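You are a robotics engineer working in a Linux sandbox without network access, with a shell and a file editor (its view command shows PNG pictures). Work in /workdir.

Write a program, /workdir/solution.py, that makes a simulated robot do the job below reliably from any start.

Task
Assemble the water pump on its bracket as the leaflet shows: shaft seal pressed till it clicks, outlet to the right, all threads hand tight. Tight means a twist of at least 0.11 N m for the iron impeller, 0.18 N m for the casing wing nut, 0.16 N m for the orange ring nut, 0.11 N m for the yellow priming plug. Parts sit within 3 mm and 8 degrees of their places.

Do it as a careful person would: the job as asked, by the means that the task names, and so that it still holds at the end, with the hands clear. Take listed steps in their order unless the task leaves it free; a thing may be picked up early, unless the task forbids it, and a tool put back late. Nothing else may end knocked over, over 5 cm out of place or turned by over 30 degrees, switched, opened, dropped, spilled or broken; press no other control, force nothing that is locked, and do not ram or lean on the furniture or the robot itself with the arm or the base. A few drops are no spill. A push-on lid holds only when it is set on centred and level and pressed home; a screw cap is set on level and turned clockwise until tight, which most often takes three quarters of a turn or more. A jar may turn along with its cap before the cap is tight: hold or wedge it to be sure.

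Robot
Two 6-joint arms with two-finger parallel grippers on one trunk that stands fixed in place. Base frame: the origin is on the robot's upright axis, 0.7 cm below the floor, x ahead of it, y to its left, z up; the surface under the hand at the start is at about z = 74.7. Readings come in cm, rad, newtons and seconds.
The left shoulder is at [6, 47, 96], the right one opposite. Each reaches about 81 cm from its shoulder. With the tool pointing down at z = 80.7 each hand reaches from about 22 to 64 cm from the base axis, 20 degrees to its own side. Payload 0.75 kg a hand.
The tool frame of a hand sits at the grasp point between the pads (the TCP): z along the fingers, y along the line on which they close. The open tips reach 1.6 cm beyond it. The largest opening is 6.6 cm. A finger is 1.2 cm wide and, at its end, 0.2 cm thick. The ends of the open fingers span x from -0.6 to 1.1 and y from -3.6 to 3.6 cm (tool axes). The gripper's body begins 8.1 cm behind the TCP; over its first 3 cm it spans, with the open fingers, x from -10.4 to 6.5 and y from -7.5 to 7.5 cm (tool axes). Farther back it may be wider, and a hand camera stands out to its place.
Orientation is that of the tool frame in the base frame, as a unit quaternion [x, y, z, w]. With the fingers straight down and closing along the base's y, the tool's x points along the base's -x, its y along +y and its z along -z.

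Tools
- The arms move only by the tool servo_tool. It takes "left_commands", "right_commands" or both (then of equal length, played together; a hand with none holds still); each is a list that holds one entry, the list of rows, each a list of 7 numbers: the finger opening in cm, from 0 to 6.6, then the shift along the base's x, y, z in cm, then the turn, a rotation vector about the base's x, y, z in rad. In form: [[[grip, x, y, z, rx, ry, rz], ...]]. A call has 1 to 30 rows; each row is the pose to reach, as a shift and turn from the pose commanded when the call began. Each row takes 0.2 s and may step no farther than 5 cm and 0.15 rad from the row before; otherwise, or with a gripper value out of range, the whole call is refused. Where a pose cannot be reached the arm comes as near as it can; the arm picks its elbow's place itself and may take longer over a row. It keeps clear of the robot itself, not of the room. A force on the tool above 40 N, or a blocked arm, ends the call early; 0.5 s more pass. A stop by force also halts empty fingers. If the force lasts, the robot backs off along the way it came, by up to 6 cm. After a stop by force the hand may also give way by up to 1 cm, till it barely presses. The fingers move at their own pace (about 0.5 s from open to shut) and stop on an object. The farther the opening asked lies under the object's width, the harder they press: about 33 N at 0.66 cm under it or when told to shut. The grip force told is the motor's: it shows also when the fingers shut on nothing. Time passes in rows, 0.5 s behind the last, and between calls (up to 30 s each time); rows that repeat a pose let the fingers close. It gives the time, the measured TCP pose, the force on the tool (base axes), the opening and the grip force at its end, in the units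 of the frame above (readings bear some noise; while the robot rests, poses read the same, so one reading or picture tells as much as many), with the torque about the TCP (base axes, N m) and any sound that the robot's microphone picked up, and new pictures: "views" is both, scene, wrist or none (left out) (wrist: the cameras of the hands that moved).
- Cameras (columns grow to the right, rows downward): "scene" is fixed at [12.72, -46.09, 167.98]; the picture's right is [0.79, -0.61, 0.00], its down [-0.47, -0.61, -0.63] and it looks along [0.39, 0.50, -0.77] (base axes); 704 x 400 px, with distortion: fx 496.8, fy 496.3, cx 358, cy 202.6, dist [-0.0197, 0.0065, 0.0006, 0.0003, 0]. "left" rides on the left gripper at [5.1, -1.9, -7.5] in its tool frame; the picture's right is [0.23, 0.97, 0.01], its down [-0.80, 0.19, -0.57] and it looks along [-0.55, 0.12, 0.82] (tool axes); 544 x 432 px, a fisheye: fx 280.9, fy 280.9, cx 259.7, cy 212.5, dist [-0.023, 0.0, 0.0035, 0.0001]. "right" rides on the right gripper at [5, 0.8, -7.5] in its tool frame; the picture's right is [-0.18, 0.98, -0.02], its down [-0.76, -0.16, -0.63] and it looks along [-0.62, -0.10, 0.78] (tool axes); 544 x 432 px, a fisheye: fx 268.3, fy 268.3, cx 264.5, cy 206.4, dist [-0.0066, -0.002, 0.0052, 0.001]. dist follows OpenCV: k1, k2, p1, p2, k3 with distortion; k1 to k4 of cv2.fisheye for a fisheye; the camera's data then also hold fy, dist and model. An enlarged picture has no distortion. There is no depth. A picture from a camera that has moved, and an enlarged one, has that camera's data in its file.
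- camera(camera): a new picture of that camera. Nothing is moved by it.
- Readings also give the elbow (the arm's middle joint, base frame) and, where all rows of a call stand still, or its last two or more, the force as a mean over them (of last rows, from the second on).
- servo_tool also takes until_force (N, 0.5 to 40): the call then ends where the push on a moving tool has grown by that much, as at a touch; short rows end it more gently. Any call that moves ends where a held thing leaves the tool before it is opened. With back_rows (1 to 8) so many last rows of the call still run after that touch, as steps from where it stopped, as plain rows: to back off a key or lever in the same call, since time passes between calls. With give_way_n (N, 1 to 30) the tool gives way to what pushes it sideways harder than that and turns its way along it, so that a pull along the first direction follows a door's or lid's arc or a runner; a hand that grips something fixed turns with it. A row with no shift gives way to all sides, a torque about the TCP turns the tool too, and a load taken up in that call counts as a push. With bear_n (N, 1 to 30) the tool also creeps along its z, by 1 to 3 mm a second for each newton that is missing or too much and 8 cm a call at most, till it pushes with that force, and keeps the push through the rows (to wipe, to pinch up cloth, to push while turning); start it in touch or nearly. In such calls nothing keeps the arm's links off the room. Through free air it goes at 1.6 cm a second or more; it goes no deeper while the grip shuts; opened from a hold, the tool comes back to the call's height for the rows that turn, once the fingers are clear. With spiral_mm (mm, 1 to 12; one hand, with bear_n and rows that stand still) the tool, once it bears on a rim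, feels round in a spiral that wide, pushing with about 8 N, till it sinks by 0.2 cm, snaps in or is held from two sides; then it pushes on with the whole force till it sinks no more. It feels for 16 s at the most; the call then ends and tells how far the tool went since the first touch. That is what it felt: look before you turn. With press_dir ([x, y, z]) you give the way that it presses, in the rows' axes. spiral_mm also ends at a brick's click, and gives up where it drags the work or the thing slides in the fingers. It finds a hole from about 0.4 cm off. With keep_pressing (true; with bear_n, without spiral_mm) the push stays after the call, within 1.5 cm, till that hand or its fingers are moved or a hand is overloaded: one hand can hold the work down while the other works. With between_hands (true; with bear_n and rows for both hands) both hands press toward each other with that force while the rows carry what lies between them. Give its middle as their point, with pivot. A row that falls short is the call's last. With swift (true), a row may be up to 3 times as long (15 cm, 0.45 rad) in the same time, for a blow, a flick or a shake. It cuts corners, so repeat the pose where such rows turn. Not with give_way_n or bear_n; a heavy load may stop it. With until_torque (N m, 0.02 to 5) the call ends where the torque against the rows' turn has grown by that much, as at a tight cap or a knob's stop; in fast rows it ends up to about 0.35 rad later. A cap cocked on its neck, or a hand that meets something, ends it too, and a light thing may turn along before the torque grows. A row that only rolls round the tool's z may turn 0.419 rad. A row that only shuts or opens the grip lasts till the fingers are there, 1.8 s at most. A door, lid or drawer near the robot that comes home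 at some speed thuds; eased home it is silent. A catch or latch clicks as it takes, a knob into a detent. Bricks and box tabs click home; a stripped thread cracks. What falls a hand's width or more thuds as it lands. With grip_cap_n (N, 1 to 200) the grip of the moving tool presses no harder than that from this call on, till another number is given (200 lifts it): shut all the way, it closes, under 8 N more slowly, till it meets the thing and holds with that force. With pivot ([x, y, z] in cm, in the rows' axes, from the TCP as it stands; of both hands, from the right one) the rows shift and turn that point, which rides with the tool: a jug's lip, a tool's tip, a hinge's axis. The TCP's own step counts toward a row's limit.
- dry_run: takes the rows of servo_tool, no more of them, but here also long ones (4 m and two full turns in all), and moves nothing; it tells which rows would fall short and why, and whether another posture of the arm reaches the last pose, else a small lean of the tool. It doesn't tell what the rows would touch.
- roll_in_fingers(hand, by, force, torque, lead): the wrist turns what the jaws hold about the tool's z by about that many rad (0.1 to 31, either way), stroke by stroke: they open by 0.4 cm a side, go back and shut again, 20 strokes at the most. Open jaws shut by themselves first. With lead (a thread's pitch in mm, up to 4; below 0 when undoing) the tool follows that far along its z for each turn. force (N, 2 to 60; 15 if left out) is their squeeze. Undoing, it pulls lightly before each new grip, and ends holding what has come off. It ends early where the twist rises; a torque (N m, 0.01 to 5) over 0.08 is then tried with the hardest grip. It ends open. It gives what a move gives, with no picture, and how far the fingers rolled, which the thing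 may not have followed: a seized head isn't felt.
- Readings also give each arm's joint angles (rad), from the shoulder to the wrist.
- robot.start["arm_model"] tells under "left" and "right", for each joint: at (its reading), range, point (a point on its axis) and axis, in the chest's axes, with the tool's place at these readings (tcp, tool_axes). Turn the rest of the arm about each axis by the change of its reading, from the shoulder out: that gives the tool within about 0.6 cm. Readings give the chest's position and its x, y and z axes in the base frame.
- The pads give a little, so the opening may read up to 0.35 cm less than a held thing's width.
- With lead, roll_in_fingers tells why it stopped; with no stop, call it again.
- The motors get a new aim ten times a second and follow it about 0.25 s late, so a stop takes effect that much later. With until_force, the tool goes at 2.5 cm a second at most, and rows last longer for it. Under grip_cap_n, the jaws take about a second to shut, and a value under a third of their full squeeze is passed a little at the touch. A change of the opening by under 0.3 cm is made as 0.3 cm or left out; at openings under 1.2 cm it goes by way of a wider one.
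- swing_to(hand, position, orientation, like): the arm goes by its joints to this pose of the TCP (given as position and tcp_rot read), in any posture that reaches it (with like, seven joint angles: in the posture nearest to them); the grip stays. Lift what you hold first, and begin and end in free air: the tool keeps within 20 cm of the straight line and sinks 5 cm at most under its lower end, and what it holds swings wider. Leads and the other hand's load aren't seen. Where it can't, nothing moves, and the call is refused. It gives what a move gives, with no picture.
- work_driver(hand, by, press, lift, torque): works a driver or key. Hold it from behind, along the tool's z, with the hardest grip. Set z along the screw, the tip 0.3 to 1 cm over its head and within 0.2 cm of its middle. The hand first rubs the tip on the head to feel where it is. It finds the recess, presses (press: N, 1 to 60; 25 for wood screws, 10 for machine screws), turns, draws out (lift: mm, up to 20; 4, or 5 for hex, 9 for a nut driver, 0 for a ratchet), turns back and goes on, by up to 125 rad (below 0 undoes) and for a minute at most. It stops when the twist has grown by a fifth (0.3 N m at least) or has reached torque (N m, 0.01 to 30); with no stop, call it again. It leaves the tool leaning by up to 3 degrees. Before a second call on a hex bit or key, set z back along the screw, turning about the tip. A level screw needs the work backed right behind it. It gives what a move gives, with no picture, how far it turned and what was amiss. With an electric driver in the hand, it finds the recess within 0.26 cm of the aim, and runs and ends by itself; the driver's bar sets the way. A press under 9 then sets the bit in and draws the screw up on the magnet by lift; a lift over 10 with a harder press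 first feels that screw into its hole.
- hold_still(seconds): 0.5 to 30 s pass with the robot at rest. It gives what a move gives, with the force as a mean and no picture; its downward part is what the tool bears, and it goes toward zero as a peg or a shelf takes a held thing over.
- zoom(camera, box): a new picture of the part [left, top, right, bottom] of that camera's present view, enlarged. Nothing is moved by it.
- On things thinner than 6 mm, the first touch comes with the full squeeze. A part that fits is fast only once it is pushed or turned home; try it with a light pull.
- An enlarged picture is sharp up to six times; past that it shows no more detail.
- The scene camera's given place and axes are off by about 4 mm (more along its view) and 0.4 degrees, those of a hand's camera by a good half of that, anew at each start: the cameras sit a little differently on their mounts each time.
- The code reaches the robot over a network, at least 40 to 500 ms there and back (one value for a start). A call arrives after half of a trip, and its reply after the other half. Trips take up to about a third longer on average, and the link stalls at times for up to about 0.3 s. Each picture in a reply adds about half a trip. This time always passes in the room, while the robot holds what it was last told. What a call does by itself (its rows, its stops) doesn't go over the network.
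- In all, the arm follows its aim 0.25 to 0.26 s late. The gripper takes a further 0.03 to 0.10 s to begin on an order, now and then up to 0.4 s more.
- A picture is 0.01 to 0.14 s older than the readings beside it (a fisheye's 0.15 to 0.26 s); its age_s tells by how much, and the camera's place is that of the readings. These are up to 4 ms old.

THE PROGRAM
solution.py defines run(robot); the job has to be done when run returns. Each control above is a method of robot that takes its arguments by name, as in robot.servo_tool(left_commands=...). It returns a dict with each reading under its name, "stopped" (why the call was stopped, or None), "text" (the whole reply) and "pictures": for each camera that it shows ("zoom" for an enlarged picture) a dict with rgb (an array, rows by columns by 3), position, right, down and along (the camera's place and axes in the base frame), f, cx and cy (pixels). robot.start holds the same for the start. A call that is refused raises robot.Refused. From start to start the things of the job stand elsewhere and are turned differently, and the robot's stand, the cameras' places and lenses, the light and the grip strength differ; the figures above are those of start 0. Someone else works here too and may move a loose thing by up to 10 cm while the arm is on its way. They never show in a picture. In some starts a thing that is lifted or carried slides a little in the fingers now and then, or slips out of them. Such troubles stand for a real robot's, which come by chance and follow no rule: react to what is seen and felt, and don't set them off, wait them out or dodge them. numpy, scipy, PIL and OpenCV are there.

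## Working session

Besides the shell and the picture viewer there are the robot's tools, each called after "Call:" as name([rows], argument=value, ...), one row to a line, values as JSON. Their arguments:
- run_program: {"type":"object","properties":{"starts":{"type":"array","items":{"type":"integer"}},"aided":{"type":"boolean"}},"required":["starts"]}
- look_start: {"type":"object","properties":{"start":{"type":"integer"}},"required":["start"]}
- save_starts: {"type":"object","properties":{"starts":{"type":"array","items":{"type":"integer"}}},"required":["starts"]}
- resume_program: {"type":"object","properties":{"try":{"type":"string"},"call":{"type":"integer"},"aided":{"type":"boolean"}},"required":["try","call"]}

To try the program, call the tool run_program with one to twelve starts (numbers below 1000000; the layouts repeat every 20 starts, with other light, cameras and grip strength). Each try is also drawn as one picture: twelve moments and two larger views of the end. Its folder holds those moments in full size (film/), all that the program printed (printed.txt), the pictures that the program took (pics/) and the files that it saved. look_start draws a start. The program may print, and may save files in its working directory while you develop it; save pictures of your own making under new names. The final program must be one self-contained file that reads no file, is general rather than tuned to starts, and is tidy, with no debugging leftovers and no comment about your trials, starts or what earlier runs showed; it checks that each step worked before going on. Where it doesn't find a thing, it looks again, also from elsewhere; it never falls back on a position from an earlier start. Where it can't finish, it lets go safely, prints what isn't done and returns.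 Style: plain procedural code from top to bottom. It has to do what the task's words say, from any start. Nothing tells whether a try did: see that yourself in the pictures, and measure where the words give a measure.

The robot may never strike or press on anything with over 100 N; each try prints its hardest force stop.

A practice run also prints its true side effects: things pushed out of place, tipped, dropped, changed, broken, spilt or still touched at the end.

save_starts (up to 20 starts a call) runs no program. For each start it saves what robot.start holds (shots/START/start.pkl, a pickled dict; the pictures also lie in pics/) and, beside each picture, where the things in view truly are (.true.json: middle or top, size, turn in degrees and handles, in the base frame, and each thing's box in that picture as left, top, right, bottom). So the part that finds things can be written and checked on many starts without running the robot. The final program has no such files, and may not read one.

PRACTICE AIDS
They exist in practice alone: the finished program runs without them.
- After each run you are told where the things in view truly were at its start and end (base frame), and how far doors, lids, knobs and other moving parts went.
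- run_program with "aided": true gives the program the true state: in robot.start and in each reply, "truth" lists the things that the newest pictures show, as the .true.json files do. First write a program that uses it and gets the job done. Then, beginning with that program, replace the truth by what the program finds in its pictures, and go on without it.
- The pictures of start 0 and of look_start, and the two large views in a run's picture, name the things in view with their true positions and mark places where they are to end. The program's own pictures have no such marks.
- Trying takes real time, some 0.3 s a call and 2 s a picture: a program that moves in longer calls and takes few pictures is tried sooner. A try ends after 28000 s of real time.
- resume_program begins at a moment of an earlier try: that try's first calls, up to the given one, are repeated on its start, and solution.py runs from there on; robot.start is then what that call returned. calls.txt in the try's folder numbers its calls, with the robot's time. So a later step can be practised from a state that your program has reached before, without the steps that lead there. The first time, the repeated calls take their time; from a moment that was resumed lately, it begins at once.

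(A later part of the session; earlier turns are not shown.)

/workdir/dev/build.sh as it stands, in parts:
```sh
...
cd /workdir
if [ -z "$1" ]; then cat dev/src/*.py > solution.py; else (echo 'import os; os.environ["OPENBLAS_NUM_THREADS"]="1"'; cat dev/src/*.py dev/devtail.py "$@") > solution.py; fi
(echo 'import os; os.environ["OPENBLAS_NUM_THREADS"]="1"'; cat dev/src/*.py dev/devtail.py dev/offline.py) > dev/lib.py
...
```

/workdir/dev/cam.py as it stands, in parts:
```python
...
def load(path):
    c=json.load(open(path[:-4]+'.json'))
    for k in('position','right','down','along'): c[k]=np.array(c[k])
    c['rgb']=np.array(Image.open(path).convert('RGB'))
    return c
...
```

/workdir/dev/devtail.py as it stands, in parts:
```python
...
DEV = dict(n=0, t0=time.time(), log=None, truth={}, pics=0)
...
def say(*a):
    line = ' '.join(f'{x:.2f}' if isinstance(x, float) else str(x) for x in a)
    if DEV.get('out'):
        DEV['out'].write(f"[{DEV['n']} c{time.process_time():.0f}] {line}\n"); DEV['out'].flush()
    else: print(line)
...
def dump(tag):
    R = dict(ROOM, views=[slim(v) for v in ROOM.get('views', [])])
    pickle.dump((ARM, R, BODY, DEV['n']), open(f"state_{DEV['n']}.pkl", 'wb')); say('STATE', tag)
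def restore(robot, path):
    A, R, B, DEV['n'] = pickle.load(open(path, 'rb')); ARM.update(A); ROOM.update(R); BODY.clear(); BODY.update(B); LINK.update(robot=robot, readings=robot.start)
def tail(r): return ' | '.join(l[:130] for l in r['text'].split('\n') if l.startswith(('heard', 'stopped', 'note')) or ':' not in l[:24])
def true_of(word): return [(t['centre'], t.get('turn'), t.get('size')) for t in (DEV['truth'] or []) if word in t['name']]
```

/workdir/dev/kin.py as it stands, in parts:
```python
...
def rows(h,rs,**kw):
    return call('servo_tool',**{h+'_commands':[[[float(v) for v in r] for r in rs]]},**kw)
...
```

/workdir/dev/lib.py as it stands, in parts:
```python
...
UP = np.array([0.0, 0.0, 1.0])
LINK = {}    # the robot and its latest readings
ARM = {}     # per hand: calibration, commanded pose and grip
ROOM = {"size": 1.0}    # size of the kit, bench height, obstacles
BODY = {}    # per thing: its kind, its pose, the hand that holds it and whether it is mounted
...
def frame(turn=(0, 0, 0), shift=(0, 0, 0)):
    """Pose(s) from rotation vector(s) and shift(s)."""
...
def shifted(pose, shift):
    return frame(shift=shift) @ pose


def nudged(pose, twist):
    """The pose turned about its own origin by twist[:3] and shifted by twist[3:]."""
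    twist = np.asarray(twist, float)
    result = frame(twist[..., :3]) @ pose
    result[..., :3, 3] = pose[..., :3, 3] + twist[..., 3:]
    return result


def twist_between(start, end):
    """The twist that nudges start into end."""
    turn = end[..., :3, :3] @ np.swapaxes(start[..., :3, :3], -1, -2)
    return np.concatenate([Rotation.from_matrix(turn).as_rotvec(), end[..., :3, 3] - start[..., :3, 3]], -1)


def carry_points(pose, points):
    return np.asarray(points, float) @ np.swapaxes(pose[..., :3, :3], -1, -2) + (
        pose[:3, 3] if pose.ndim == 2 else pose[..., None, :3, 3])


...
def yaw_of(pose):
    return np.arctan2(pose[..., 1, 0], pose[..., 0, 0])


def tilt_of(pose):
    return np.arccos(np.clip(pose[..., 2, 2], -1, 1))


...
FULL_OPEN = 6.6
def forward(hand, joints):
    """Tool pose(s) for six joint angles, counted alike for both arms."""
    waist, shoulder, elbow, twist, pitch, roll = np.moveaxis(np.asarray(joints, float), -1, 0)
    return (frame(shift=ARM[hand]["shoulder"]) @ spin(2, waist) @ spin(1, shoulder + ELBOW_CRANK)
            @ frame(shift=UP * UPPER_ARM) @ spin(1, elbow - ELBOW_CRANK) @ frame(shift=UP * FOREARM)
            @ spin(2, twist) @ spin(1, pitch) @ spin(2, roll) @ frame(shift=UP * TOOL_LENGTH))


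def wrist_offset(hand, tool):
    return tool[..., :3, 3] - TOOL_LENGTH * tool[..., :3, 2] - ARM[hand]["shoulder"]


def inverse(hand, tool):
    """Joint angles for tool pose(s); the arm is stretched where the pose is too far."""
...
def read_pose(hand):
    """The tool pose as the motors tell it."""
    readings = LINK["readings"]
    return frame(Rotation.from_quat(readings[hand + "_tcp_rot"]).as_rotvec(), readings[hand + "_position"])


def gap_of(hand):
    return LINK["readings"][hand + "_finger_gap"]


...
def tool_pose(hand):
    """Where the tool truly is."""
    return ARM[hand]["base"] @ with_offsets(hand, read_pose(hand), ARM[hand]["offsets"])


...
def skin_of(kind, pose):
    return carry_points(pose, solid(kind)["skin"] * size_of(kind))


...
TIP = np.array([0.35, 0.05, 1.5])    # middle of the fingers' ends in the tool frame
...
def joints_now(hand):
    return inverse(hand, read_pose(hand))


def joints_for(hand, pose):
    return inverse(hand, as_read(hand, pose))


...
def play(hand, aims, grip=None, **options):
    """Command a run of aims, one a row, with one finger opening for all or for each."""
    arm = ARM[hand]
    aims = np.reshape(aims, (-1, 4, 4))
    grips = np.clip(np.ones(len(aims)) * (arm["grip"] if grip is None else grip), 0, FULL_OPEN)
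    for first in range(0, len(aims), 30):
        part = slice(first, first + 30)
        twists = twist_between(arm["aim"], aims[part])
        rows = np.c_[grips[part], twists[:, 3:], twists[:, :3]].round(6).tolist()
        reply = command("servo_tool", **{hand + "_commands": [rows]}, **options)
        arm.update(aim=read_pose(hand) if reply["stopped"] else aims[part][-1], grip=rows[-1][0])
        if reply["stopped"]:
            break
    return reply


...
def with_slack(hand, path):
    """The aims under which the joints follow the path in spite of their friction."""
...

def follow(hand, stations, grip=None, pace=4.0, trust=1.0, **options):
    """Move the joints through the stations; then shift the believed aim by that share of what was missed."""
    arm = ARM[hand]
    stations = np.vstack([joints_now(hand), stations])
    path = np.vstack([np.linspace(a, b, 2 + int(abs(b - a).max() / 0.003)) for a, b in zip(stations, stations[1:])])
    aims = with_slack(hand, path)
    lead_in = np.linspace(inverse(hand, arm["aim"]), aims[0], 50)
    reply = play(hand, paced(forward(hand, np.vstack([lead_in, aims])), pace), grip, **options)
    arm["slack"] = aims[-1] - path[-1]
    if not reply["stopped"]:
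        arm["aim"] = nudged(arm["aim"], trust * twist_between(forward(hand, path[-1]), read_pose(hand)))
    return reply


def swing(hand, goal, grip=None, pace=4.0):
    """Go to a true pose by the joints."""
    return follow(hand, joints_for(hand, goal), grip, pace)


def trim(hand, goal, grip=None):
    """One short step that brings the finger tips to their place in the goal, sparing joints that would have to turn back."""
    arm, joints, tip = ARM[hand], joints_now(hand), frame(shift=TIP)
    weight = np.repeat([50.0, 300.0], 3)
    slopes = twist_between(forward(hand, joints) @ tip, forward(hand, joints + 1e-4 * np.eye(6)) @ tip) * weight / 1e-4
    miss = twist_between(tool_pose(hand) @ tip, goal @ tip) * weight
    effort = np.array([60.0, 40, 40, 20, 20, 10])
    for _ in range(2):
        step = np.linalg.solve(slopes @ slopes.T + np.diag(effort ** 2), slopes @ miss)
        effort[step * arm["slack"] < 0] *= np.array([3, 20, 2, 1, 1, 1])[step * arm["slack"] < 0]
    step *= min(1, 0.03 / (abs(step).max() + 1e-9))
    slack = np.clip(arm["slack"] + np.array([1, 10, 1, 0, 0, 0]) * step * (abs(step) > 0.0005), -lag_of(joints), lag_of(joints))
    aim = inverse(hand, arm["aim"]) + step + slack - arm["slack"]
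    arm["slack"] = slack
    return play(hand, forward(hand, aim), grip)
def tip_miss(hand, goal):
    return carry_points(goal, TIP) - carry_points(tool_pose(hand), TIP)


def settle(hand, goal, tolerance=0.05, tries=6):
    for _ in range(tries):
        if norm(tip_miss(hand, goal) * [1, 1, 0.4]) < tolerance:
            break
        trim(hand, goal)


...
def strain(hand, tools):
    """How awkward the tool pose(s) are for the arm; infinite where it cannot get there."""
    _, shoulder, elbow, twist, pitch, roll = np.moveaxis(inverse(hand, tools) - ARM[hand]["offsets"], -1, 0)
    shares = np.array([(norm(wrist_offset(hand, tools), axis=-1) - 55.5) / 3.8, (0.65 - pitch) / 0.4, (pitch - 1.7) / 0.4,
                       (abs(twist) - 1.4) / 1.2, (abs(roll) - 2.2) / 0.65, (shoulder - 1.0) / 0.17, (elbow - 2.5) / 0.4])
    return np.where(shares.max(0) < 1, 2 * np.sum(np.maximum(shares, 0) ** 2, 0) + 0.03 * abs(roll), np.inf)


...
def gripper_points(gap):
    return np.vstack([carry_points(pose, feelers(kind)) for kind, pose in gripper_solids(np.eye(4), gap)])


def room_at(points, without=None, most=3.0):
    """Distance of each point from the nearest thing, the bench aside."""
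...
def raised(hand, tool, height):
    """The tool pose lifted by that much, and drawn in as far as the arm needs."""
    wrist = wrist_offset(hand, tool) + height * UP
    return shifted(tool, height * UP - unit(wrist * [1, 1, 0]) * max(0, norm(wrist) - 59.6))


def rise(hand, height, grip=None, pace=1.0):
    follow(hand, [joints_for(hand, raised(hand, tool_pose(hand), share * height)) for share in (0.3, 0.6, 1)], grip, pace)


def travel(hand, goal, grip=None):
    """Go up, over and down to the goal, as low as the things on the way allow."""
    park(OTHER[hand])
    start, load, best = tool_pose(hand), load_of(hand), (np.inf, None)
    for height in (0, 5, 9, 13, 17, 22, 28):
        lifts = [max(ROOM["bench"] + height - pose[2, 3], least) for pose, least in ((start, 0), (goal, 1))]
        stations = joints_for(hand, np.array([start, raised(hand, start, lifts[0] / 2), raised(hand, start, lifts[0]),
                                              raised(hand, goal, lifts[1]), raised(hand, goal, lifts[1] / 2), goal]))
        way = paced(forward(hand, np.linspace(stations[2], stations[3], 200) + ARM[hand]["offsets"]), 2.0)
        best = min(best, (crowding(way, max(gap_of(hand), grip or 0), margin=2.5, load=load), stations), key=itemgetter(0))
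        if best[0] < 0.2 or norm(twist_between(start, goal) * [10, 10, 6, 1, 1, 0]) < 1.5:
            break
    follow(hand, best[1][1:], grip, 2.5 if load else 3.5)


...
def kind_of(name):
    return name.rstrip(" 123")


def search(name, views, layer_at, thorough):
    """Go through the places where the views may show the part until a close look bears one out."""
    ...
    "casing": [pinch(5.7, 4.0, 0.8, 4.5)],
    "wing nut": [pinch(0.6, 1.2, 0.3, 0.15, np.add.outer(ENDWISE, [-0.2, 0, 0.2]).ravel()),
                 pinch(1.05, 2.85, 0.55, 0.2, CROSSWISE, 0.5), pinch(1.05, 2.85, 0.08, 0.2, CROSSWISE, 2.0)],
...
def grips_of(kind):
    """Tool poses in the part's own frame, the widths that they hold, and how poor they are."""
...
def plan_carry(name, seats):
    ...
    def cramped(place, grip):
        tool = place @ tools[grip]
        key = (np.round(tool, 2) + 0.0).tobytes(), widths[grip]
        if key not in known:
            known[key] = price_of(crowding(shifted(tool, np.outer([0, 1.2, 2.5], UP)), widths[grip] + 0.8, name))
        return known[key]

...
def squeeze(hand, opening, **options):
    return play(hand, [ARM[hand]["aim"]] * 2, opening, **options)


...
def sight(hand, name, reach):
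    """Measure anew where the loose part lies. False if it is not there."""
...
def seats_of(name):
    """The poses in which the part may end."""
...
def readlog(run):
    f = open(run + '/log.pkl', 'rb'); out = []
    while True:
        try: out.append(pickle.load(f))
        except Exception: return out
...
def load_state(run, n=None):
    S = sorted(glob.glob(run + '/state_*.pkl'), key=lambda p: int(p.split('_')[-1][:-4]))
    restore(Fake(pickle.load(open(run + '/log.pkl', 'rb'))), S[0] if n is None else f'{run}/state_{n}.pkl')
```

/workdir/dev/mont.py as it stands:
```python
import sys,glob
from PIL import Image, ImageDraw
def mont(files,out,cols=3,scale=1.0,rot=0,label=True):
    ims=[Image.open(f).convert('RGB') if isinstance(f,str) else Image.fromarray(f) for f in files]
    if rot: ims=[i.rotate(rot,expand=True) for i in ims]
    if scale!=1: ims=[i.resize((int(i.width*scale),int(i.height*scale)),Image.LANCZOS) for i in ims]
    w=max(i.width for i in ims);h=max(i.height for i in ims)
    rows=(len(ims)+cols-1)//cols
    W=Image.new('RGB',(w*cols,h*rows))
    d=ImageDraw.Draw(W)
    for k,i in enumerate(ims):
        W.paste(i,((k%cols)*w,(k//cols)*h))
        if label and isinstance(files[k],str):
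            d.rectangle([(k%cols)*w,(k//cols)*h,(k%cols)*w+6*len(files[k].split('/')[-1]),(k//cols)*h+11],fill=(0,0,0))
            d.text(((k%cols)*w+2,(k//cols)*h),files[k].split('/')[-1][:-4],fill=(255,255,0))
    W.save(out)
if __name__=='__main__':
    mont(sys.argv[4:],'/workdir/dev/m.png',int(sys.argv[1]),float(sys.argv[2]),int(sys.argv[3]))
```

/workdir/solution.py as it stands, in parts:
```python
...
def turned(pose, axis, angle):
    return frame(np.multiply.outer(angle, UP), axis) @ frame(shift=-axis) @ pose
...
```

```bash
cd /workdir/runs/016_start0; ls | head -20; cut -c1-250 out.txt | head -42; grep watch out.txt | cut -c1-200
```

```text
calls.txt
film
film.png
log.pkl
out.txt
pics
printed.txt
shows.pkl
solution.py
state_551.pkl
[373 c1] span -0.75 0.95 lean 15.58
[374 c1] turn yaw -88.40 off [-0.07 -0.02  6.68] tilt 0.86 [-17.3, 16.3, 3.1] [0.07, -0.33, 0.07] Mroll -0.02 gap 1.74 left joints allow a turn about the tool's z of: [2.443, -3.665]
[375 c1] turn yaw -109.51 off [-0.27 -0.49  6.59] tilt 1.69 [-17.7, 15.6, 4.3] [0.05, -0.43, 0.06] Mroll -0.05 gap 1.74 left joints allow a turn about the tool's z of: [1.92, -4.014]
[376 c1] watch [-1.53  0.16  0.42  0.54  0.61 -0.41] 0.65 sway [ 0.45 -0.34  0.25] 0.60 off [  -0.33   -0.6  -117.34   -0.05    0.42    6.57]
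[376 c1] [{'name': 'iron impeller', 'centre': [48.5, 2.0, 81.1], 'size': [6.6, 6.6, 2.6], 'yaw': -117.0, 'tilt': 0, 'foot_top_z': [79.8, 82.4]}]
[378 c1] open yaw -110.00 off [0.03 0.09 6.37] tilt 1.85 [-1.0, 1.2, 0.1] [-0.23, -0.08, 0.08] Mroll 0.03 gap 3.15 left joints allow a turn about the tool's z of: [1.92, -4.014]
[379 c1] back yaw -12.63 off [ 1.11 -0.94  9.47] tilt 3.07 [1.1, -0.5, 2.1] [0.08, 0.24, 0.04] Mroll 0.01 gap 3.15 left joints allow a turn about the tool's z of: [3.84, -2.094]
[385 c1] settled yaw -11.77 off [-2.19  1.22  7.48] tilt 3.29 [-6.1, 7.4, 0.2] [-0.01, 0.11, 0.06] Mroll 0.06 gap 3.15 left joints allow a turn about the tool's z of: [3.84, -2.094]
[386 c1] shut yaw -11.74 off [-2.39  1.15  7.78] tilt 3.50 [-12.6, 16.2, -0.3] [-0.31, -0.08, -0.03] Mroll 0.05 gap 1.77 left joints allow a turn about the tool's z of: [3.84, -2.094]
[387 c1] turn yaw -44.54 off [-1.43  1.12  7.33] tilt 1.49 [8.7, -10.5, -3.9] [0.12, -0.25, -0.01] Mroll -0.06 gap 1.77 left joints allow a turn about the tool's z of: [3.316, -2.618]
[388 c1] turn yaw -76.68 off [-0.73  1.4   7.61] tilt 0.75 [-14.4, 13.0, 1.4] [0.02, -0.43, 0.03] Mroll -0.07 gap 1.77 left joints allow a turn about the tool's z of: [2.618, -3.316]
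[389 c1] turn yaw -109.24 off [0.08 1.79 8.73] tilt 1.08 [-16.6, 14.8, 3.6] [0.0, -0.44, 0.05] Mroll -0.06 gap 1.74 left joints allow a turn about the tool's z of: [2.094, -4.014]
[390 c1] watch [-1.16 -0.96  0.36 -1.19  0.49  2.49] 0.64 sway [ 0.32 -0.4   0.28] 0.58 off [  -0.42   -0.93 -117.07    0.      0.34    6.35]
[390 c1] [{'name': 'iron impeller', 'centre': [48.5, 2.0, 81.1], 'size': [6.6, 6.6, 2.6], 'yaw': 154.0, 'tilt': 0, 'foot_top_z': [79.8, 82.4]}]
[392 c1] open yaw -109.80 off [-1.38 -0.25 11.68] tilt 2.34 [-3.2, 2.8, 1.7] [-0.04, -0.26, 0.06] Mroll -0.01 gap 3.15 left joints allow a turn about the tool's z of: [2.094, 0.0]
[393 c1] back yaw -109.80 off [-1.38 -0.25 11.68] tilt 2.34 [-3.6, 2.8, 2.0] [-0.06, -0.25, 0.05] Mroll -0.02 gap 3.15 left hand out of reach, approached as far as the arm can: row 1 (row 1: joint 2 at its end (1 is at the shoulder); short by 0.9 cm 
[399 c1] settled yaw -99.94 off [-0.33  1.02 11.69] tilt 3.69 [-7.1, 6.7, 1.9] [-0.21, -0.1, 0.01] Mroll -0.04 gap 3.15 left joints allow a turn about the tool's z of: [2.269, -3.84]
[400 c1] shut yaw -99.57 off [ 2.59  2.91 15.3 ] tilt 3.49 [-4.3, 5.0, 4.4] [-0.16, -0.16, 0.03] Mroll -0.03 gap 0.00 left joints allow a turn about the tool's z of: [2.269, -3.84]
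[401 c1] turn yaw -99.23 off [ 1.34  3.95 16.58] tilt 4.10 [-4.0, 3.9, 4.7] [-0.01, -0.23, 0.06] Mroll -0.00 gap 0.00 left hand out of reach, approached as far as the arm can: row 2 (row 2: joint 2 at its end (1 is at the shoulder); short by 1.0 cm |
[402 c1] turn yaw -100.52 off [ 0.61  3.54 15.26] tilt 4.10 [1.3, -0.2, 2.1] [0.01, -0.2, 0.05] Mroll -0.00 gap 0.00 left hand out of reach, approached as far as the arm can: row 2 (row 2: joint 2 at its end (1 is at the shoulder); short by 0.5 cm | 
[403 c1] turn yaw -100.52 off [ 0.61  3.54 15.26] tilt 4.10 [0.1, -0.3, 1.8] [-0.01, -0.17, 0.07] Mroll 0.02 gap 0.00 left hand out of reach, approached as far as the arm can: row 1 (row 1: joint 2 at its end (1 is at the shoulder); short by 0.4 cm |
[404 c1] watch [-4.03 -0.44  1.09  1.17 -1.43  9.54] 0.65 sway [-1.87  1.65 -0.18] 0.60 off [  -0.07   -0.34 -108.44   -0.02    0.43    6.16]
[404 c1] [{'name': 'iron impeller', 'centre': [48.5, 2.0, 81.1], 'size': [6.6, 6.6, 2.6], 'yaw': 166.0, 'tilt': 0, 'foot_top_z': [79.8, 82.4]}]
[406 c1] open yaw -98.62 off [-3.87  4.12 -4.99] tilt 1.39 [11.3, -10.3, -2.5] [0.21, 0.08, -0.01] Mroll 0.04 gap 3.21 left joints allow a turn about the tool's z of: [0.0, 0.0]
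[407 c1] back yaw -10.75 off [-0.83  3.02  6.72] tilt 8.50 [-14.4, 16.4, 0.2] [-0.19, -0.15, 0.02] Mroll 0.07 gap 3.21 left joints allow a turn about the tool's z of: [4.014, -2.094]
[408 c1] settled yaw -11.85 off [2.74 0.11 5.49] tilt 8.15 [-14.4, 16.3, 0.8] [0.12, 0.01, 0.05] Mroll 0.02 gap 3.21 left joints allow a turn about the tool's z of: [3.84, -2.094]
[409 c1] shut yaw -11.93 off [ 4.42 -1.59  6.94] tilt 7.64 [0.8, -2.9, 2.4] [0.21, 0.06, 0.03] Mroll -0.03 gap 0.00 left joints allow a turn about the tool's z of: [3.84, -2.094]
[410 c1] turn yaw -44.36 off [ 2.41 -3.96 10.08] tilt 5.97 [17.8, -19.3, -3.4] [0.21, 0.04, 0.01] Mroll -0.03 gap 0.00 left joints allow a turn about the tool's z of: [3.316, -2.618]
[411 c1] turn yaw -76.90 off [ 0.11 -2.46  8.36] tilt 4.68 [-14.5, 14.5, -0.7] [-0.05, -0.23, 0.01] Mroll -0.04 gap 0.00 left joints allow a turn about the tool's z of: [2.618, -3.316]
[412 c1] turn yaw -109.06 off [-1.53 -3.76  8.72] tilt 4.04 [-11.8, 8.9, 0.3] [-0.06, -0.21, 0.04] Mroll -0.02 gap 0.00 left joints allow a turn about the tool's z of: [2.094, -4.014]
[413 c1] watch [ 3.94  1.38 -1.19  5.58  0.44  2.7 ] 0.65 sway [-0.99  0.46 -1.37] 0.58 off [  -0.3     0.31 -116.89    0.01    0.4     5.97]
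[413 c1] [{'name': 'iron impeller', 'centre': [48.5, 2.0, 81.1], 'size': [6.6, 6.6, 2.6], 'yaw': 168.0, 'tilt': 0, 'foot_top_z': [79.8, 82.4]}]
[415 c1] open yaw -109.41 off [-1.75  1.46  7.47] tilt 0.76 [-6.4, 6.1, 2.8] [-0.07, -0.27, 0.06] Mroll -0.02 gap 3.21 left joints allow a turn about the tool's z of: [2.094, -3.84]
[416 c1] back yaw -12.51 off [-3.29  2.52  6.84] tilt 5.12 [-13.5, 16.7, -0.2] [-0.24, -0.05, -0.02] Mroll 0.04 gap 3.21 left joints allow a turn about the tool's z of: [3.84, -2.094]
[421 c1] settled yaw -11.59 off [-2.49  1.49  4.42] tilt 4.42 [-11.1, 14.0, -0.3] [-0.24, -0.07, -0.06] Mroll -0.00 gap 3.21 left joints allow a turn about the tool's z of: [3.84, -2.094]
[422 c1] shut yaw -11.61 off [-2.8   1.19  5.43] tilt 4.27 [-3.3, 4.0, 1.6] [0.16, -0.03, 0.05] Mroll 0.01 gap 0.00 left joints allow a turn about the tool's z of: [3.84, -2.094]
[423 c1] turn yaw -44.19 off [-1.56 -1.12  8.49] tilt 2.02 [16.7, -19.6, -1.8] [0.22, 0.09, 0.0] Mroll -0.03 gap 0.00 left joints allow a turn about the tool's z of: [3.316, -2.618]
[424 c1] turn yaw -76.30 off [-2.14  3.56  5.93] tilt 1.13 [-15.2, 13.4, -0.1] [-0.08, -0.25, 0.04] Mroll -0.01 gap 0.00 left joints allow a turn about the tool's z of: [2.618, -3.316]
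[425 c1] turn yaw -109.21 off [-1.69  2.17  3.79] tilt 0.15 [-7.2, 5.0, 2.1] [0.02, -0.13, 0.04] Mroll 0.01 gap 0.00 left joints allow a turn about the tool's z of: [2.094, -4.014]
[426 c1] watch [-0.04 -0.24  0.03 -2.78  1.78 -2.2 ] 0.66 sway [ 0.12 -0.42  0.43] 0.61 off [  -0.2    -0.11 -117.03   -0.04    0.36    6.12]
[426 c1] [{'name': 'iron impeller', 'centre': [48.5, 2.0, 81.1], 'size': [6.6, 6.6, 2.6], 'yaw': 168.0, 'tilt': 0, 'foot_top_z': [79.8, 82.4]}]
[428 c1] open yaw -109.08 off [-1.03  0.24  9.87] tilt 1.44 [-4.3, 3.7, 2.0] [-0.11, -0.24, 0.1] Mroll 0.02 gap 3.21 left joints allow a turn about the tool's z of: [2.094, -3.84]
[376 c1] watch [-1.53  0.16  0.42  0.54  0.61 -0.41] 0.65 sway [ 0.45 -0.34  0.25] 0.60 off [  -0.33   -0.6  -117.34   -0.05    0.42    6.57]
[390 c1] watch [-1.16 -0.96  0.36 -1.19  0.49  2.49] 0.64 sway [ 0.32 -0.4   0.28] 0.58 off [  -0.42   -0.93 -117.07    0.      0.34    6.35]
[404 c1] watch [-4.03 -0.44  1.09  1.17 -1.43  9.54] 0.65 sway [-1.87  1.65 -0.18] 0.60 off [  -0.07   -0.34 -108.44   -0.02    0.43    6.16]
[413 c1] watch [ 3.94  1.38 -1.19  5.58  0.44  2.7 ] 0.65 sway [-0.99  0.46 -1.37] 0.58 off [  -0.3     0.31 -116.89    0.01    0.4     5.97]
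[426 c1] watch [-0.04 -0.24  0.03 -2.78  1.78 -2.2 ] 0.66 sway [ 0.12 -0.42  0.43] 0.61 off [  -0.2    -0.11 -117.03   -0.04    0.36    6.12]
[440 c2] watch [ 1.25 -0.08 -0.34 -0.46 -0.24  3.59] 0.66 sway [ 0.02 -0.73  0.49] 0.61 off [  -0.19   -0.39 -116.7    -0.05    0.43    6.09]
[453 c2] watch [-1.68 -0.22  0.47  1.2   1.92 -4.31] 0.65 sway [ 0.4  -0.54  0.35] 0.61 off [  -0.17   -0.32 -116.86   -0.02    0.37    6.08]
[462 c2] watch [ 0.46  0.22 -0.14  0.51 -1.53  3.09] 0.66 sway [-0.23 -0.43  0.14] 0.60 off [  -0.17   -0.24 -116.59   -0.06    0.43    6.12]
[476 c2] watch [-3.29 -2.39  1.04 -3.13  5.58 -1.23] 0.41 sway [-1.18  0.87 -0.02] 0.61 off [  -2.32   -0.07 -108.36   -1.41    1.82    9.17]
[490 c2] watch [ 2.74  2.39 -0.91  4.16 -5.85  1.47] 0.66 sway [-0.46  0.54 -1.18] 0.59 off [  -0.19    0.06 -116.92    0.02    0.38    5.99]
[504 c2] watch [-1.18  2.23  0.18 -2.22  2.83  0.58] 0.10 sway [-1.12 -0.03 -0.96] 0.57 off [   4.45   -1.8  -117.1     6.66   -3.47   52.98]
[518 c3] watch [-3.81 -1.08  1.31  1.33  2.77 -0.89] 0.13 sway [-1.9   1.82 -0.27] 0.63 off [  6.34   0.07 -97.3    4.2    4.77  86.45]
[532 c3] watch [ 0.85  3.93 -0.9  -0.2  -2.04  1.58] 0.12 sway [-0.38  0.16  0.03] 0.59 off [   7.78    2.67 -103.33    2.25    2.19   80.39]
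[546 c3] watch [-3.87 -0.32  1.5   2.05 -1.16  0.3 ] 0.13 sway [-0.12 -0.27  0.39] 0.65 off [  12.5    -1.63 -114.6     0.59    3.17   49.33]
```

```bash
cd /workdir/dev; cat > t.py <<'EOF'
from lib import *
L=readlog('/workdir/runs/016_start0'); S=readlog('/workdir/runs/015_start0')[0]
print(S['arm_model']['left']['range'], S['arm_model']['right']['range'])
load_state('/workdir/runs/015_start0',373)
print(ARM['left']['offsets']*1000)
for n,name,a,r in L[1:]:
    if n in (389,391,392,393,394,401,405,406):
        LINK['readings']=r
        print(n, r['left_joint angles'], joints_now('left').round(3).tolist(), norm(wrist_offset('left',read_pose('left'))), r['stopped'], [l for l in r['text'].split('\n') if 'reach' in l or 'stop' in l]); print('   ',np.array(a['left_commands'][0])[[0,-1]].round(3).tolist())
print(r.keys())
EOF
python3 t.py
```

```text
[[-3.05433, 3.05433], [-1.81514, 1.22173], [0.0, 0.0], [0.03491, 3.10669], [-3.05433, 3.05433], [-1.8326, 2.19911], [-3.05433, 3.05433]] [[-3.05433, 3.05433], [-1.81514, 1.22173], [0.0, 0.0], [0.03491, 3.10669], [-3.05433, 3.05433], [-1.8326, 2.19911], [-3.05433, 3.05433]]
[  1.95  -4.38  -3.35   9.73 -22.52 -22.71]
389 [0.724, 1.129, 0.0, 0.476, 0.255, 1.442, -0.967] [-0.725, 1.123, 0.487, -0.257, 1.435, 0.967] 59.944905518957555 None ['stops so far: 1, the hardest at 40 N']
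    [[0.0, -0.124, -0.098, 0.684, -0.007, 0.022, 0.003], [0.0, -0.08, -0.017, 0.067, -0.022, 0.015, -0.57]]
391 [0.716, 1.234, 0.0, 0.269, 0.281, 1.576, -0.944] [-0.716, 1.223, 0.291, -0.28, 1.565, 0.947] 60.516700558027836 None ['stops so far: 1, the hardest at 40 N']
    [[0.0, 0.089, 0.104, 0.338, 0.003, 0.046, 0.004], [0.0, 0.089, 0.104, 0.338, 0.003, 0.046, 0.004]]
392 [0.717, 1.244, 0.0, 0.23, 0.281, 1.597, -0.942] [-0.717, 1.242, 0.234, -0.283, 1.596, 0.943] 60.573904723904356 None ['stops so far: 1, the hardest at 40 N']
    [[3.2, 0.0, 0.0, 0.0, 0.0, 0.0, 0.0], [3.2, 0.0, 0.0, 0.0, 0.0, 0.0, 0.0]]
393 [0.717, 1.244, 0.0, 0.23, 0.281, 1.597, -0.942] [-0.717, 1.242, 0.234, -0.283, 1.596, 0.943] 60.573904723904356 None ['left hand out of reach, approached as far as the arm can: row 1 (row 1: joint 2 at its end (1 is at the shoulder); short by 0.9 cm and 0.052 rad)', 'stops so far: 1, the hardest at 40 N']
    [[3.2, 0.001, -0.17, 1.306, -0.009, 0.03, -0.013], [3.2, 0.001, -0.084, 0.187, 0.099, -0.084, 1.699]]
394 [0.717, 1.22, 0.0, 0.323, 0.278, 1.541, -0.923] [-0.717, 1.211, 0.34, -0.278, 1.532, 0.924] 60.42696562419029 None ['stops so far: 1, the hardest at 40 N']
    [[3.2, 0.011, -0.003, -0.009, 0.005, 0.005, 0.028], [3.2, 0.011, -0.003, -0.009, 0.005, 0.005, 0.028]]
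401 [0.712, 1.234, 0.0, 0.232, 0.269, 1.6, -0.757] [-0.712, 1.203, 0.295, -0.271, 1.568, 0.765] 60.51052462080938 None ['left hand out of reach, approached as far as the arm can: row 2 (row 2: joint 2 at its end (1 is at the shoulder); short by 1.0 cm and 0.017 rad)', 'stops so far: 1, the hardest at 40 N']
    [[0.0, 0.287, 0.158, 0.232, -0.0, 0.014, 0.008], [0.0, 0.409, -0.131, 2.234, 0.037, -0.124, 0.982]]
405 [0.707, 1.239, 0.0, 0.248, 0.288, 1.597, -0.756] [-0.706, 1.214, 0.301, -0.289, 1.571, 0.762] 60.502166586942636 None ['left hand out of reach, approached as far as the arm can: row 2 (row 2: joint 2 at its end (1 is at the shoulder); short by 0.5 cm and 0.105 rad)', 'stops so far: 1, the hardest at 40 N']
    [[0.0, 0.225, -0.034, 0.075, 0.004, 0.032, 0.043], [0.0, 0.361, 0.43, 0.236, 0.023, 0.117, 0.155]]
406 [0.705, 1.211, 0.0, 0.321, 0.29, 1.552, -0.766] [-0.706, 1.198, 0.349, -0.289, 1.537, 0.768] 60.4070016036315 None ['stops so far: 1, the hardest at 40 N']
    [[3.2, 0.0, 0.0, 0.0, 0.0, 0.0, 0.0], [3.2, 0.0, 0.0, 0.0, 0.0, 0.0, 0.0]]
dict_keys(['stopped', 'text', 't', 'left_position', 'left_tcp_rot', 'left_contact_force', 'left_mean force', 'left_moment', 'left_finger_gap', 'left_gripper_force', 'left_joint angles', 'left_elbow', 'right_position', 'right_tcp_rot', 'right_contact_force', 'right_mean force', 'right_moment', 'right_finger_gap', 'right_gripper_force', 'right_joint angles', 'right_elbow', "left joints allow a turn about the tool's z of", 'chest position', 'chest axes', 'stops so far', 'truth', 'pictures'])
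```

```bash
cd /workdir/dev; python3 - <<'EOF'
import re
def sub(path, old, new):
    s=open(path).read(); assert s.count(old)==1, (path, old, s.count(old)); open(path,'w').write(s.replace(old,new))
open('ed.py','w').write('''def sub(path, old, new):
    import glob
    path = glob.glob(f'/workdir/dev/src/{path}*')[0] if path[0].isdigit() else '/workdir/dev/' + path
    s=open(path).read(); assert s.count(old)==1, (path, old, s.count(old)); open(path,'w').write(s.replace(old,new))
def put(text):
    """replace top-level functions by name"""
    import glob, re
    for block in re.split(r'\\n\\n\\n(?=def |@)', text.strip()):
        name = re.search(r'def (\\w+)', block).group(1)
        for path in sorted(glob.glob('/workdir/dev/src/*.py')):
            s = open(path).read()
            m = re.search(r'^(@cache\\n)?def ' + name + r'\\(.*?(?=\\n\\n\\n|\\n*\\Z)', s, re.S | re.M)
            if m: open(path, 'w').write(s[:m.start()] + block + s[m.end():]); last = path, block; break
        else:
            s = open(last[0]).read(); open(last[0], 'w').write(s.replace(last[1], last[1] + '\\n\\n\\n' + block)); last = last[0], block
def cut(*names):
    import glob, re
    for name in names:
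        for path in sorted(glob.glob('/workdir/dev/src/*.py')):
            s = open(path).read(); open(path, 'w').write(re.sub(r'\\n\\n\\n(@cache\\n)?def ' + name + r'\\(.*?(?=\\n\\n\\n|\\n*\\Z)', '', s, flags=re.S))
''')
from ed import *
sub('20','''        arm.update(aim=read_pose(hand) if reply["stopped"] else aims[part][-1], grip=rows[-1][0])
''','''        reply["stopped"] = reply["stopped"] or "out of reach" * ("out of reach" in reply["text"])
        arm.update(aim=read_pose(hand) if reply["stopped"] else aims[part][-1], grip=rows[-1][0])
        if reply["stopped"] or 'heard' in reply['text']: say('!!', tail(reply))
''')
put('''
def follow(hand, stations, grip=None, pace=4.0, trust=1.0, **options):
    """Move the joints through the stations; then shift the believed aim by that share of what was missed."""
    arm = ARM[hand]
    stations = np.vstack([inverse(hand, arm["aim"]) - arm["slack"], stations])
    path = np.vstack([np.linspace(a, b, 2 + int(abs(b - a).max() / 0.003)) for a, b in zip(stations, stations[1:])])
    aims = with_slack(hand, path)
    reply = play(hand, paced(forward(hand, aims), pace), grip, **options)
    arm["slack"] = (aims[-1] - path[-1]) * (not reply["stopped"])
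    if not reply["stopped"]:
        arm["aim"] = nudged(arm["aim"], trust * twist_between(forward(hand, path[-1]), read_pose(hand)))
    return reply


def paced(poses, pace):
    """Thin a dense run of poses out to rows of at most that many cm, easing in and out."""
    steps = twist_between(poses[:-1], poses[1:])
    cost = np.maximum(norm(steps[:, :3], axis=1) / min(0.13, 0.12 * pace), norm(steps[:, 3:], axis=1) / max(pace, 1.0))
    along = np.r_[0, np.cumsum(cost)]
    ease = min(0.4, along[-1] / 3)
    marks = np.linspace(ease, along[-1] - ease, int(np.ceil(along[-1] - 2 * ease)) + 1)
    return poses[np.r_[np.searchsorted(along, marks) if along[-1] > 0.5 else [], len(poses) - 1].astype(int)]


def crowding(tools, gap, without=None, margin=0.3, load=None):
    """For each tool pose, 0 where the gripper has all the room it wants and 1 where it touches something."""
    own = gripper_points(gap)
    if load:
        own = np.vstack([own, skin_of(load["kind"], load["held"])[::3]])
    points = carry_points(tools, own)
    room = np.minimum(room_at(points, without), points[..., 2] - ROOM["bench"] + 0.3)
    return np.max(1 - room / np.minimum(margin + 0.12 * norm(own - TIP, axis=1), 2.5), axis=-1, initial=0.0)
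''')
sub('20','margin=2.5, load=load), stations)','margin=2.5, load=load).max(), stations)')
sub('40','widths[grip] + 0.8, name))','widths[grip] + 0.8, name).max())')
sub('40','[-0.2, 0, 0.2]','np.radians([-15, 0, 15])')
sub('devtail.py',"if l.startswith(('heard', 'stopped', 'note')) or ':' not in l[:24])","if (l.startswith(('heard', 'stopped', 'note')) or ':' not in l[:24]) and 'joints allow' not in l)")
sub('10','''def nudged(''','''def turned(pose, point, angle):
    """The pose turned about the upright line through the point."""
    return frame(np.multiply.outer(angle, UP), point) @ frame(shift=-point) @ pose


def nudged(''')
EOF
cat > src/50_screw.py <<'EOF'


# ---------------------------------------------------------------- threads

NOTCH = np.pi / 36    # strokes are planned in steps of this angle
TIGHT = {"impeller": 0.11, "wing nut": 0.18, "plug": 0.11, "ring nut": 0.16}    # N m


def stroke_lengths(hand, name, place):
    """For each turn of the part at that place and each grip, through how many notches the hand can turn it clockwise."""
    tools, widths, _ = grips_of(kind_of(name))
    poses = (frame(np.outer(NOTCH * np.arange(72), UP), place)[:, None] @ tools).reshape(-1, 4, 4)
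    _, first, same = np.unique(np.round(poses.reshape(-1, 16), 3) + 0.0, axis=0, return_index=True, return_inverse=True)
    fine = (strain(hand, poses[first]) < 1.4) & (poses[first, 2, 2] < -0.45) & (abs(poses[first, 2, 1]) < 0.1)
    for width in set(widths):
        own = fine & (widths[first % len(tools)] == width)
        fine[own] = crowding(poses[first[own]], width + 1.0, name) < 0.7
    fine = fine[same].reshape(72, -1)
    return np.cumprod([np.roll(fine, back, 0) for back in range(40)], 0).sum(0) - 1


def twist(hand, name, grip, angle, pace=1.0, **options):
    """Turn the held part clockwise on its thread, bearing down a little."""
    pose = BODY[name]["pose"]
    tool = shifted(frame(UP * yaw_of(pose), pose[:3, 3]) @ grip, -0.2 * UP)
    reply = follow(hand, joints_for(hand, turned(tool, pose[:3, 3], np.linspace(0, -angle, 30)[1:])), None, pace, 0.0, **options)
    BODY[name]["pose"] = turned(pose, pose[:3, 3], twist_between(tool, tool_pose(hand))[2])
    say('twist', np.degrees(angle), 'got', np.degrees(twist_between(tool, tool_pose(hand))[2]), 'err', twist_between(BODY[name]['pose'] @ grip, tool_pose(hand)) * [57, 57, 57, 10, 10, 10], 'F', reply[hand + '_contact_force'], 'M', reply[hand + '_moment'][2], -np.dot(reply[hand + '_moment'], read_pose(hand)[:3, 2]), 'gap', gap_of(hand))
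    return reply


def regrip(hand, name, grip, width):
    """Bring the open fingers to a grip on the part that sits on its thread."""
    body, tool = BODY[name], tool_pose(hand)
    goal, opening = body["pose"] @ grip, min(width + 1.0, FULL_OPEN)
    above = skin_of(body["kind"], body["pose"])[:, 2].max() - carry_points(goal, TIP)[2] + 0.8
    if norm(tip_miss(hand, goal)) > 2:
        travel(hand, raised(hand, goal, above), opening)
    else:
        share = np.linspace(0, 1, 20)[:, None]
        way = shifted(nudged(tool, share * twist_between(tool, goal)), (above if body["kind"] in ("wing nut", "plug") else 0.2) * UP)
        follow(hand, joints_for(hand, way), trust=0.6)
    return opening
EOF
cat > e7.py <<'EOF'
def experiment(robot):
    restore(robot, '/workdir/runs/015_start0/state_373.pkl')
    hand, name = 'left', 'impeller'
    seat = seats_of(name)[0]; axis = seat[:3, 3]; body = BODY[name]; kind = name
    lengths = stroke_lengths(hand, name, axis + 0.3 * UP)
    tools, widths, prices = grips_of(kind)
    lean = np.pi - tilt_of(tools)
    say({round(l, 1): lengths[:, abs(lean - l) < 0.01].max() * 5 for l in np.arange(0, 1.2, 0.1)})
    body['pose'][:2, 3] = axis[:2]
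    twist(hand, name, inv(body['held']), 0.5, until_torque=0.15)
    body['hand'] = None
    stops = 0
    for n in range(22):
        squeeze(hand, 3.0)
        k = round(yaw_of(body['pose']) / NOTCH) % 72
        g = np.argmax(np.minimum(lengths[k] * NOTCH, 2.8) - prices - 2.5 * lean ** 2)
        regrip(hand, name, tools[g], widths[g])
        yaw = yaw_of(body['pose'])
        sight(hand, name, 0.15); say('HEIGHT', (body['pose'][:3, 3] - axis) * 10, [(t['yaw'], t['centre'][2]) for t in DEV['truth'] if 'impeller' in t['name']], 'lean', lean[g])
        body['pose'] = frame(UP * yaw, body['pose'][:3, 3])
        settle(hand, body['pose'] @ tools[g], 0.12)
        squeeze(hand, 0)
        r = twist(hand, name, tools[g], min(lengths[k, g] * NOTCH, 2.8), 1.0 if not stops else 0.4, until_torque=[0.1, 0.1, 0.2, 0.3, 0.5, 1.0][stops])
        stops += bool(r['stopped'])
        if stops > 5 or stops > 1 and not r['stopped']: break
    squeeze(hand, 3.0); rise(hand, 3); sight(hand, name, 0.15); say('HEIGHT', (body['pose'][:3, 3] - axis) * 10, [(t['yaw'], t['centre'][2]) for t in DEV['truth'] if 'impeller' in t['name']])
    body['mounted'] = True
    dump('tight?')
EOF
./b e7
```

```text
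(no output)
```

Call:
resume_program(try="015_start0", call=373, aided=true)

```text
start 0: the program ran to its end; ended at 834 s after 132 calls; force stops 0; side effects: none; picture: runs/017_start0/film.png
truly, at the start (base frame, cm): brass shim middle [49.9, -13.3, 76.5], turned -85.0 degrees; cream diffuser middle [32.5, 10.5, 77.1], turned -14.0 degrees; red neck ring middle [24.3, 22.1, 75.0]; large casing gasket middle [59.7, -16.6, 76.6], turned -84.0 degrees; blue pump casing middle [57.8, 22.4, 78.0], turned -81.0 degrees; check valve middle [66.8, -36.0, 75.8], turned 68.0 degrees; grey hose tail middle [55.2, 40.3, 76.9], turned -66.0 degrees; green plug washer middle [46.4, -20.4, 75.8], turned -61.0 degrees; shaft seal middle [61.8, -25.5, 76.2], turned 6.0 degrees; iron impeller middle [42.5, 22.3, 76.0], turned -14.0 degrees; casing wing nut middle [36.0, -6.1, 75.4], turned 39.0 degrees; casing wing nut middle [38.0, -1.1, 75.4], turned 82.0 degrees; casing wing nut middle [37.4, -15.2, 75.4], turned 139.0 degrees; orange ring nut middle [39.5, 36.5, 75.7], turned 112.0 degrees; yellow priming plug middle [73.9, -21.5, 75.8], turned -130.0 degrees; yellow tee spanner middle [54.2, -37.1, 79.9], turned 8.0 degrees
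truly, at the end (base frame, cm): cream diffuser middle [32.5, 10.5, 77.1], turned -14.0 degrees; red neck ring middle [24.3, 22.1, 75.0]; large casing gasket middle [59.7, -16.6, 76.6], turned -84.0 degrees; blue pump casing middle [57.8, 22.4, 78.0], turned -81.0 degrees; check valve middle [66.8, -36.0, 75.8], turned 68.0 degrees; grey hose tail middle [55.2, 40.3, 76.9], turned -66.0 degrees; green plug washer middle [46.4, -20.4, 75.8], turned -61.0 degrees; iron impeller middle [48.5, 2.0, 80.5], turned -165.0 degrees; casing wing nut middle [36.0, -6.1, 75.4], turned 39.0 degrees; casing wing nut middle [38.0, -1.1, 75.4], turned 82.0 degrees; casing wing nut middle [37.4, -15.2, 75.4], turned 139.0 degrees; orange ring nut middle [39.5, 36.5, 75.7], turned 112.0 degrees; yellow priming plug middle [73.9, -21.5, 75.8], turned -130.0 degrees; water pump leaflet middle [76.4, 13.8, 88.3], turned -84.0 degrees; dowel sleeve middle [41.2, -54.9, 75.5], turned -58.0 degrees; rubber intake sleeve middle [45.5, -41.7, 76.1], turned -30.0 degrees
real 256 cpu 3 pics 23 mem 174
```

```bash
cd /workdir/runs/017_start0; grep -v sight out.txt | sed 's/np.float64//g; s/np.int64//g' | cut -c1-200
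```

```text
[373 c1] {(0.0): (-5), (0.1): (-5), (0.2): (-5), (0.3): (90), (0.4): (110), (0.5): (120), (0.6): (125), (0.7): (60), (0.8): (35), (0.9): (30), (1.0): (25), (1.1): (25)}
[374 c1] twist 28.65 got -28.93 err [ 0.21  1.38 -0.01  0.31 -0.19 -0.03] F [-17.9, 17.2, 3.1] M 0.05 -0.05 gap 1.74
[377 c1] HEIGHT [-1.24  0.58  7.09] [(-103.0, 81.1)] lean 0.40
[381 c1] twist 110.00 got -110.11 err [-0.06  2.77 -0.02  1.89  0.07 -0.97] F [-16.4, 12.9, 1.9] M 0.12 -0.10 gap 1.77
[384 c1] HEIGHT [-0.67  0.56  6.33] [(148.0, 81.1)] lean 0.40
[389 c1] twist 105.00 got -104.99 err [ 0.01  2.69 -0.02  1.41 -1.43  0.91] F [-15.5, 12.3, 1.6] M 0.10 -0.13 gap 1.80
[392 c1] HEIGHT [-0.95  0.5   5.83] [(45.0, 81.0)] lean 0.40
[395 c1] twist 105.00 got -105.06 err [ 0.35  2.98 -0.03  1.88 -0.68  0.39] F [-16.6, 15.5, 2.2] M 0.12 -0.13 gap 1.83
[398 c1] HEIGHT [-0.74  0.38  5.8 ] [(-61.0, 81.0)] lean 0.40
[400 c1] twist 105.00 got -104.73 err [ 0.34  2.87 -0.03  1.48 -0.66  1.84] F [-16.5, 14.2, 5.0] M 0.09 -0.07 gap 1.77
[403 c1] HEIGHT [-0.92  0.59  5.41] [(-167.0, 81.0)] lean 0.40
[405 c1] twist 105.00 got -104.75 err [ 0.31  2.76 -0.02  1.57 -0.67  1.54] F [-15.9, 13.2, 3.2] M 0.08 -0.10 gap 1.77
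[408 c1] HEIGHT [-0.86  0.75  4.29] [(95.0, 80.9)] lean 0.40
[411 c1] twist 105.00 got -105.17 err [ 0.24  2.81 -0.02  1.4  -1.42 -0.35] F [-16.8, 12.4, 1.0] M 0.09 -0.16 gap 1.83
[414 c1] HEIGHT [-0.78  0.18  4.55] [(-10.0, 80.9)] lean 0.40
[416 c2] twist 105.00 got -105.15 err [ 0.09  2.79 -0.02  1.43 -0.55  1.48] F [-16.7, 12.5, 3.8] M 0.07 -0.13 gap 1.77
[419 c2] HEIGHT [-0.82  0.88  4.42] [(-118.0, 80.8)] lean 0.40
[421 c2] twist 105.00 got -104.68 err [-0.07  2.88 -0.02  1.27 -2.05  2.43] F [-14.9, 12.1, 3.4] M 0.11 -0.07 gap 1.80
[424 c2] HEIGHT [-0.97  0.71  3.7 ] [(140.0, 80.8)] lean 0.40
[427 c2] twist 105.00 got -105.00 err [ 0.31  2.76 -0.02  1.71 -0.68 -0.26] F [-16.6, 12.4, 2.2] M 0.12 -0.13 gap 1.83
[430 c2] HEIGHT [-0.54  0.52  3.  ] [(35.0, 80.8)] lean 0.40
[434 c2] twist 105.00 got -104.93 err [ 0.41  2.84 -0.02  0.98 -1.2  -1.76] F [-17.1, 12.6, 0.6] M 0.08 -0.17 gap 1.80
[437 c2] HEIGHT [-0.67  0.14  2.92] [(-72.0, 80.7)] lean 0.40
[439 c2] twist 105.00 got -104.74 err [ 0.49  2.81 -0.02  1.12 -1.03  0.43] F [-15.6, 11.2, 3.0] M 0.10 -0.13 gap 1.77
[442 c2] HEIGHT [-1.16  0.78  2.3 ] [(-171.0, 80.7)] lean 0.40
[447 c2] twist 105.00 got -104.94 err [ 0.25  2.92 -0.03  1.82 -1.25  0.24] F [-16.6, 11.7, 2.4] M 0.08 -0.17 gap 1.83
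[450 c2] HEIGHT [-0.63  0.46  2.15] [(85.0, 80.6)] lean 0.40
[452 c2] twist 105.00 got -104.62 err [-0.    3.11 -0.03  1.29 -0.91  2.29] F [-16.2, 14.4, 4.1] M 0.10 -0.07 gap 1.77
[455 c2] HEIGHT [-1.02  0.6   1.45] [(-25.0, 80.6)] lean 0.40
[458 c2] twist 105.00 got -104.73 err [ 0.12  2.49 -0.02  1.5  -0.75  0.44] F [-14.5, 11.6, 1.4] M 0.12 -0.06 gap 1.77
[461 c2] HEIGHT [-0.88  0.51  1.76] [(-127.0, 80.5)] lean 0.40
[463 c2] twist 105.00 got -103.28 err [ 0.14  3.5  -0.04  1.38 -2.26  1.93] F [-15.6, 11.1, 3.1] M 0.33 0.17 gap 1.74
[466 c2] HEIGHT [-1.03  0.4   0.85] [(-165.0, 80.5)] lean 0.40
[469 c2] twist 110.00 got -108.31 err [ 0.16  3.57 -0.04  1.35 -1.69  0.52] F [-15.5, 10.4, 1.5] M 0.36 0.18 gap 1.77
[472 c2] HEIGHT [-1.2   0.63  1.22] [(-165.0, 80.5)] lean 0.40
[475 c2] twist 105.00 got -103.28 err [ 0.37  3.65 -0.04  1.66 -1.41  0.59] F [-15.0, 12.1, 2.1] M 0.32 0.14 gap 1.77
[478 c2] HEIGHT [-0.71  0.42  1.01] [(-165.0, 80.5)] lean 0.40
[481 c2] twist 105.00 got -103.58 err [ 0.08  3.55 -0.04  1.3  -1.76  0.96] F [-14.3, 10.6, 2.1] M 0.34 0.17 gap 1.77
[484 c3] HEIGHT [-1.24  0.27  1.38] [(-165.0, 80.5)] lean 0.40
[486 c3] twist 110.00 got -108.24 err [ 0.35  3.69 -0.04  1.86 -0.06  1.06] F [-14.4, 11.4, 1.8] M 0.36 0.20 gap 1.77
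[489 c3] HEIGHT [-0.94  0.7   0.88] [(-165.0, 80.5)] lean 0.40
[492 c3] twist 105.00 got -103.28 err [ 0.26  3.23 -0.03  1.5  -1.57  0.76] F [-14.5, 11.8, 1.8] M 0.34 0.18 gap 1.77
[495 c3] HEIGHT [-0.94  0.71  0.74] [(-165.0, 80.5)] lean 0.40
[497 c3] twist 105.00 got -103.31 err [ 0.14  3.5  -0.04  1.43 -2.87  1.75] F [-14.5, 10.7, 1.8] M 0.35 0.18 gap 1.77
[500 c3] HEIGHT [-1.27  0.7   1.06] [(-165.0, 80.5)] lean 0.40
[502 c3] twist 110.00 got -108.00 err [ 0.31  3.62 -0.04  2.1  -0.68  1.7 ] F [-13.7, 11.0, 3.2] M 0.35 0.23 gap 1.77
[505 c3] HEIGHT [-3.68  3.68  0.65] [(-165.0, 80.5)]
[505 c3] STATE tight?
```

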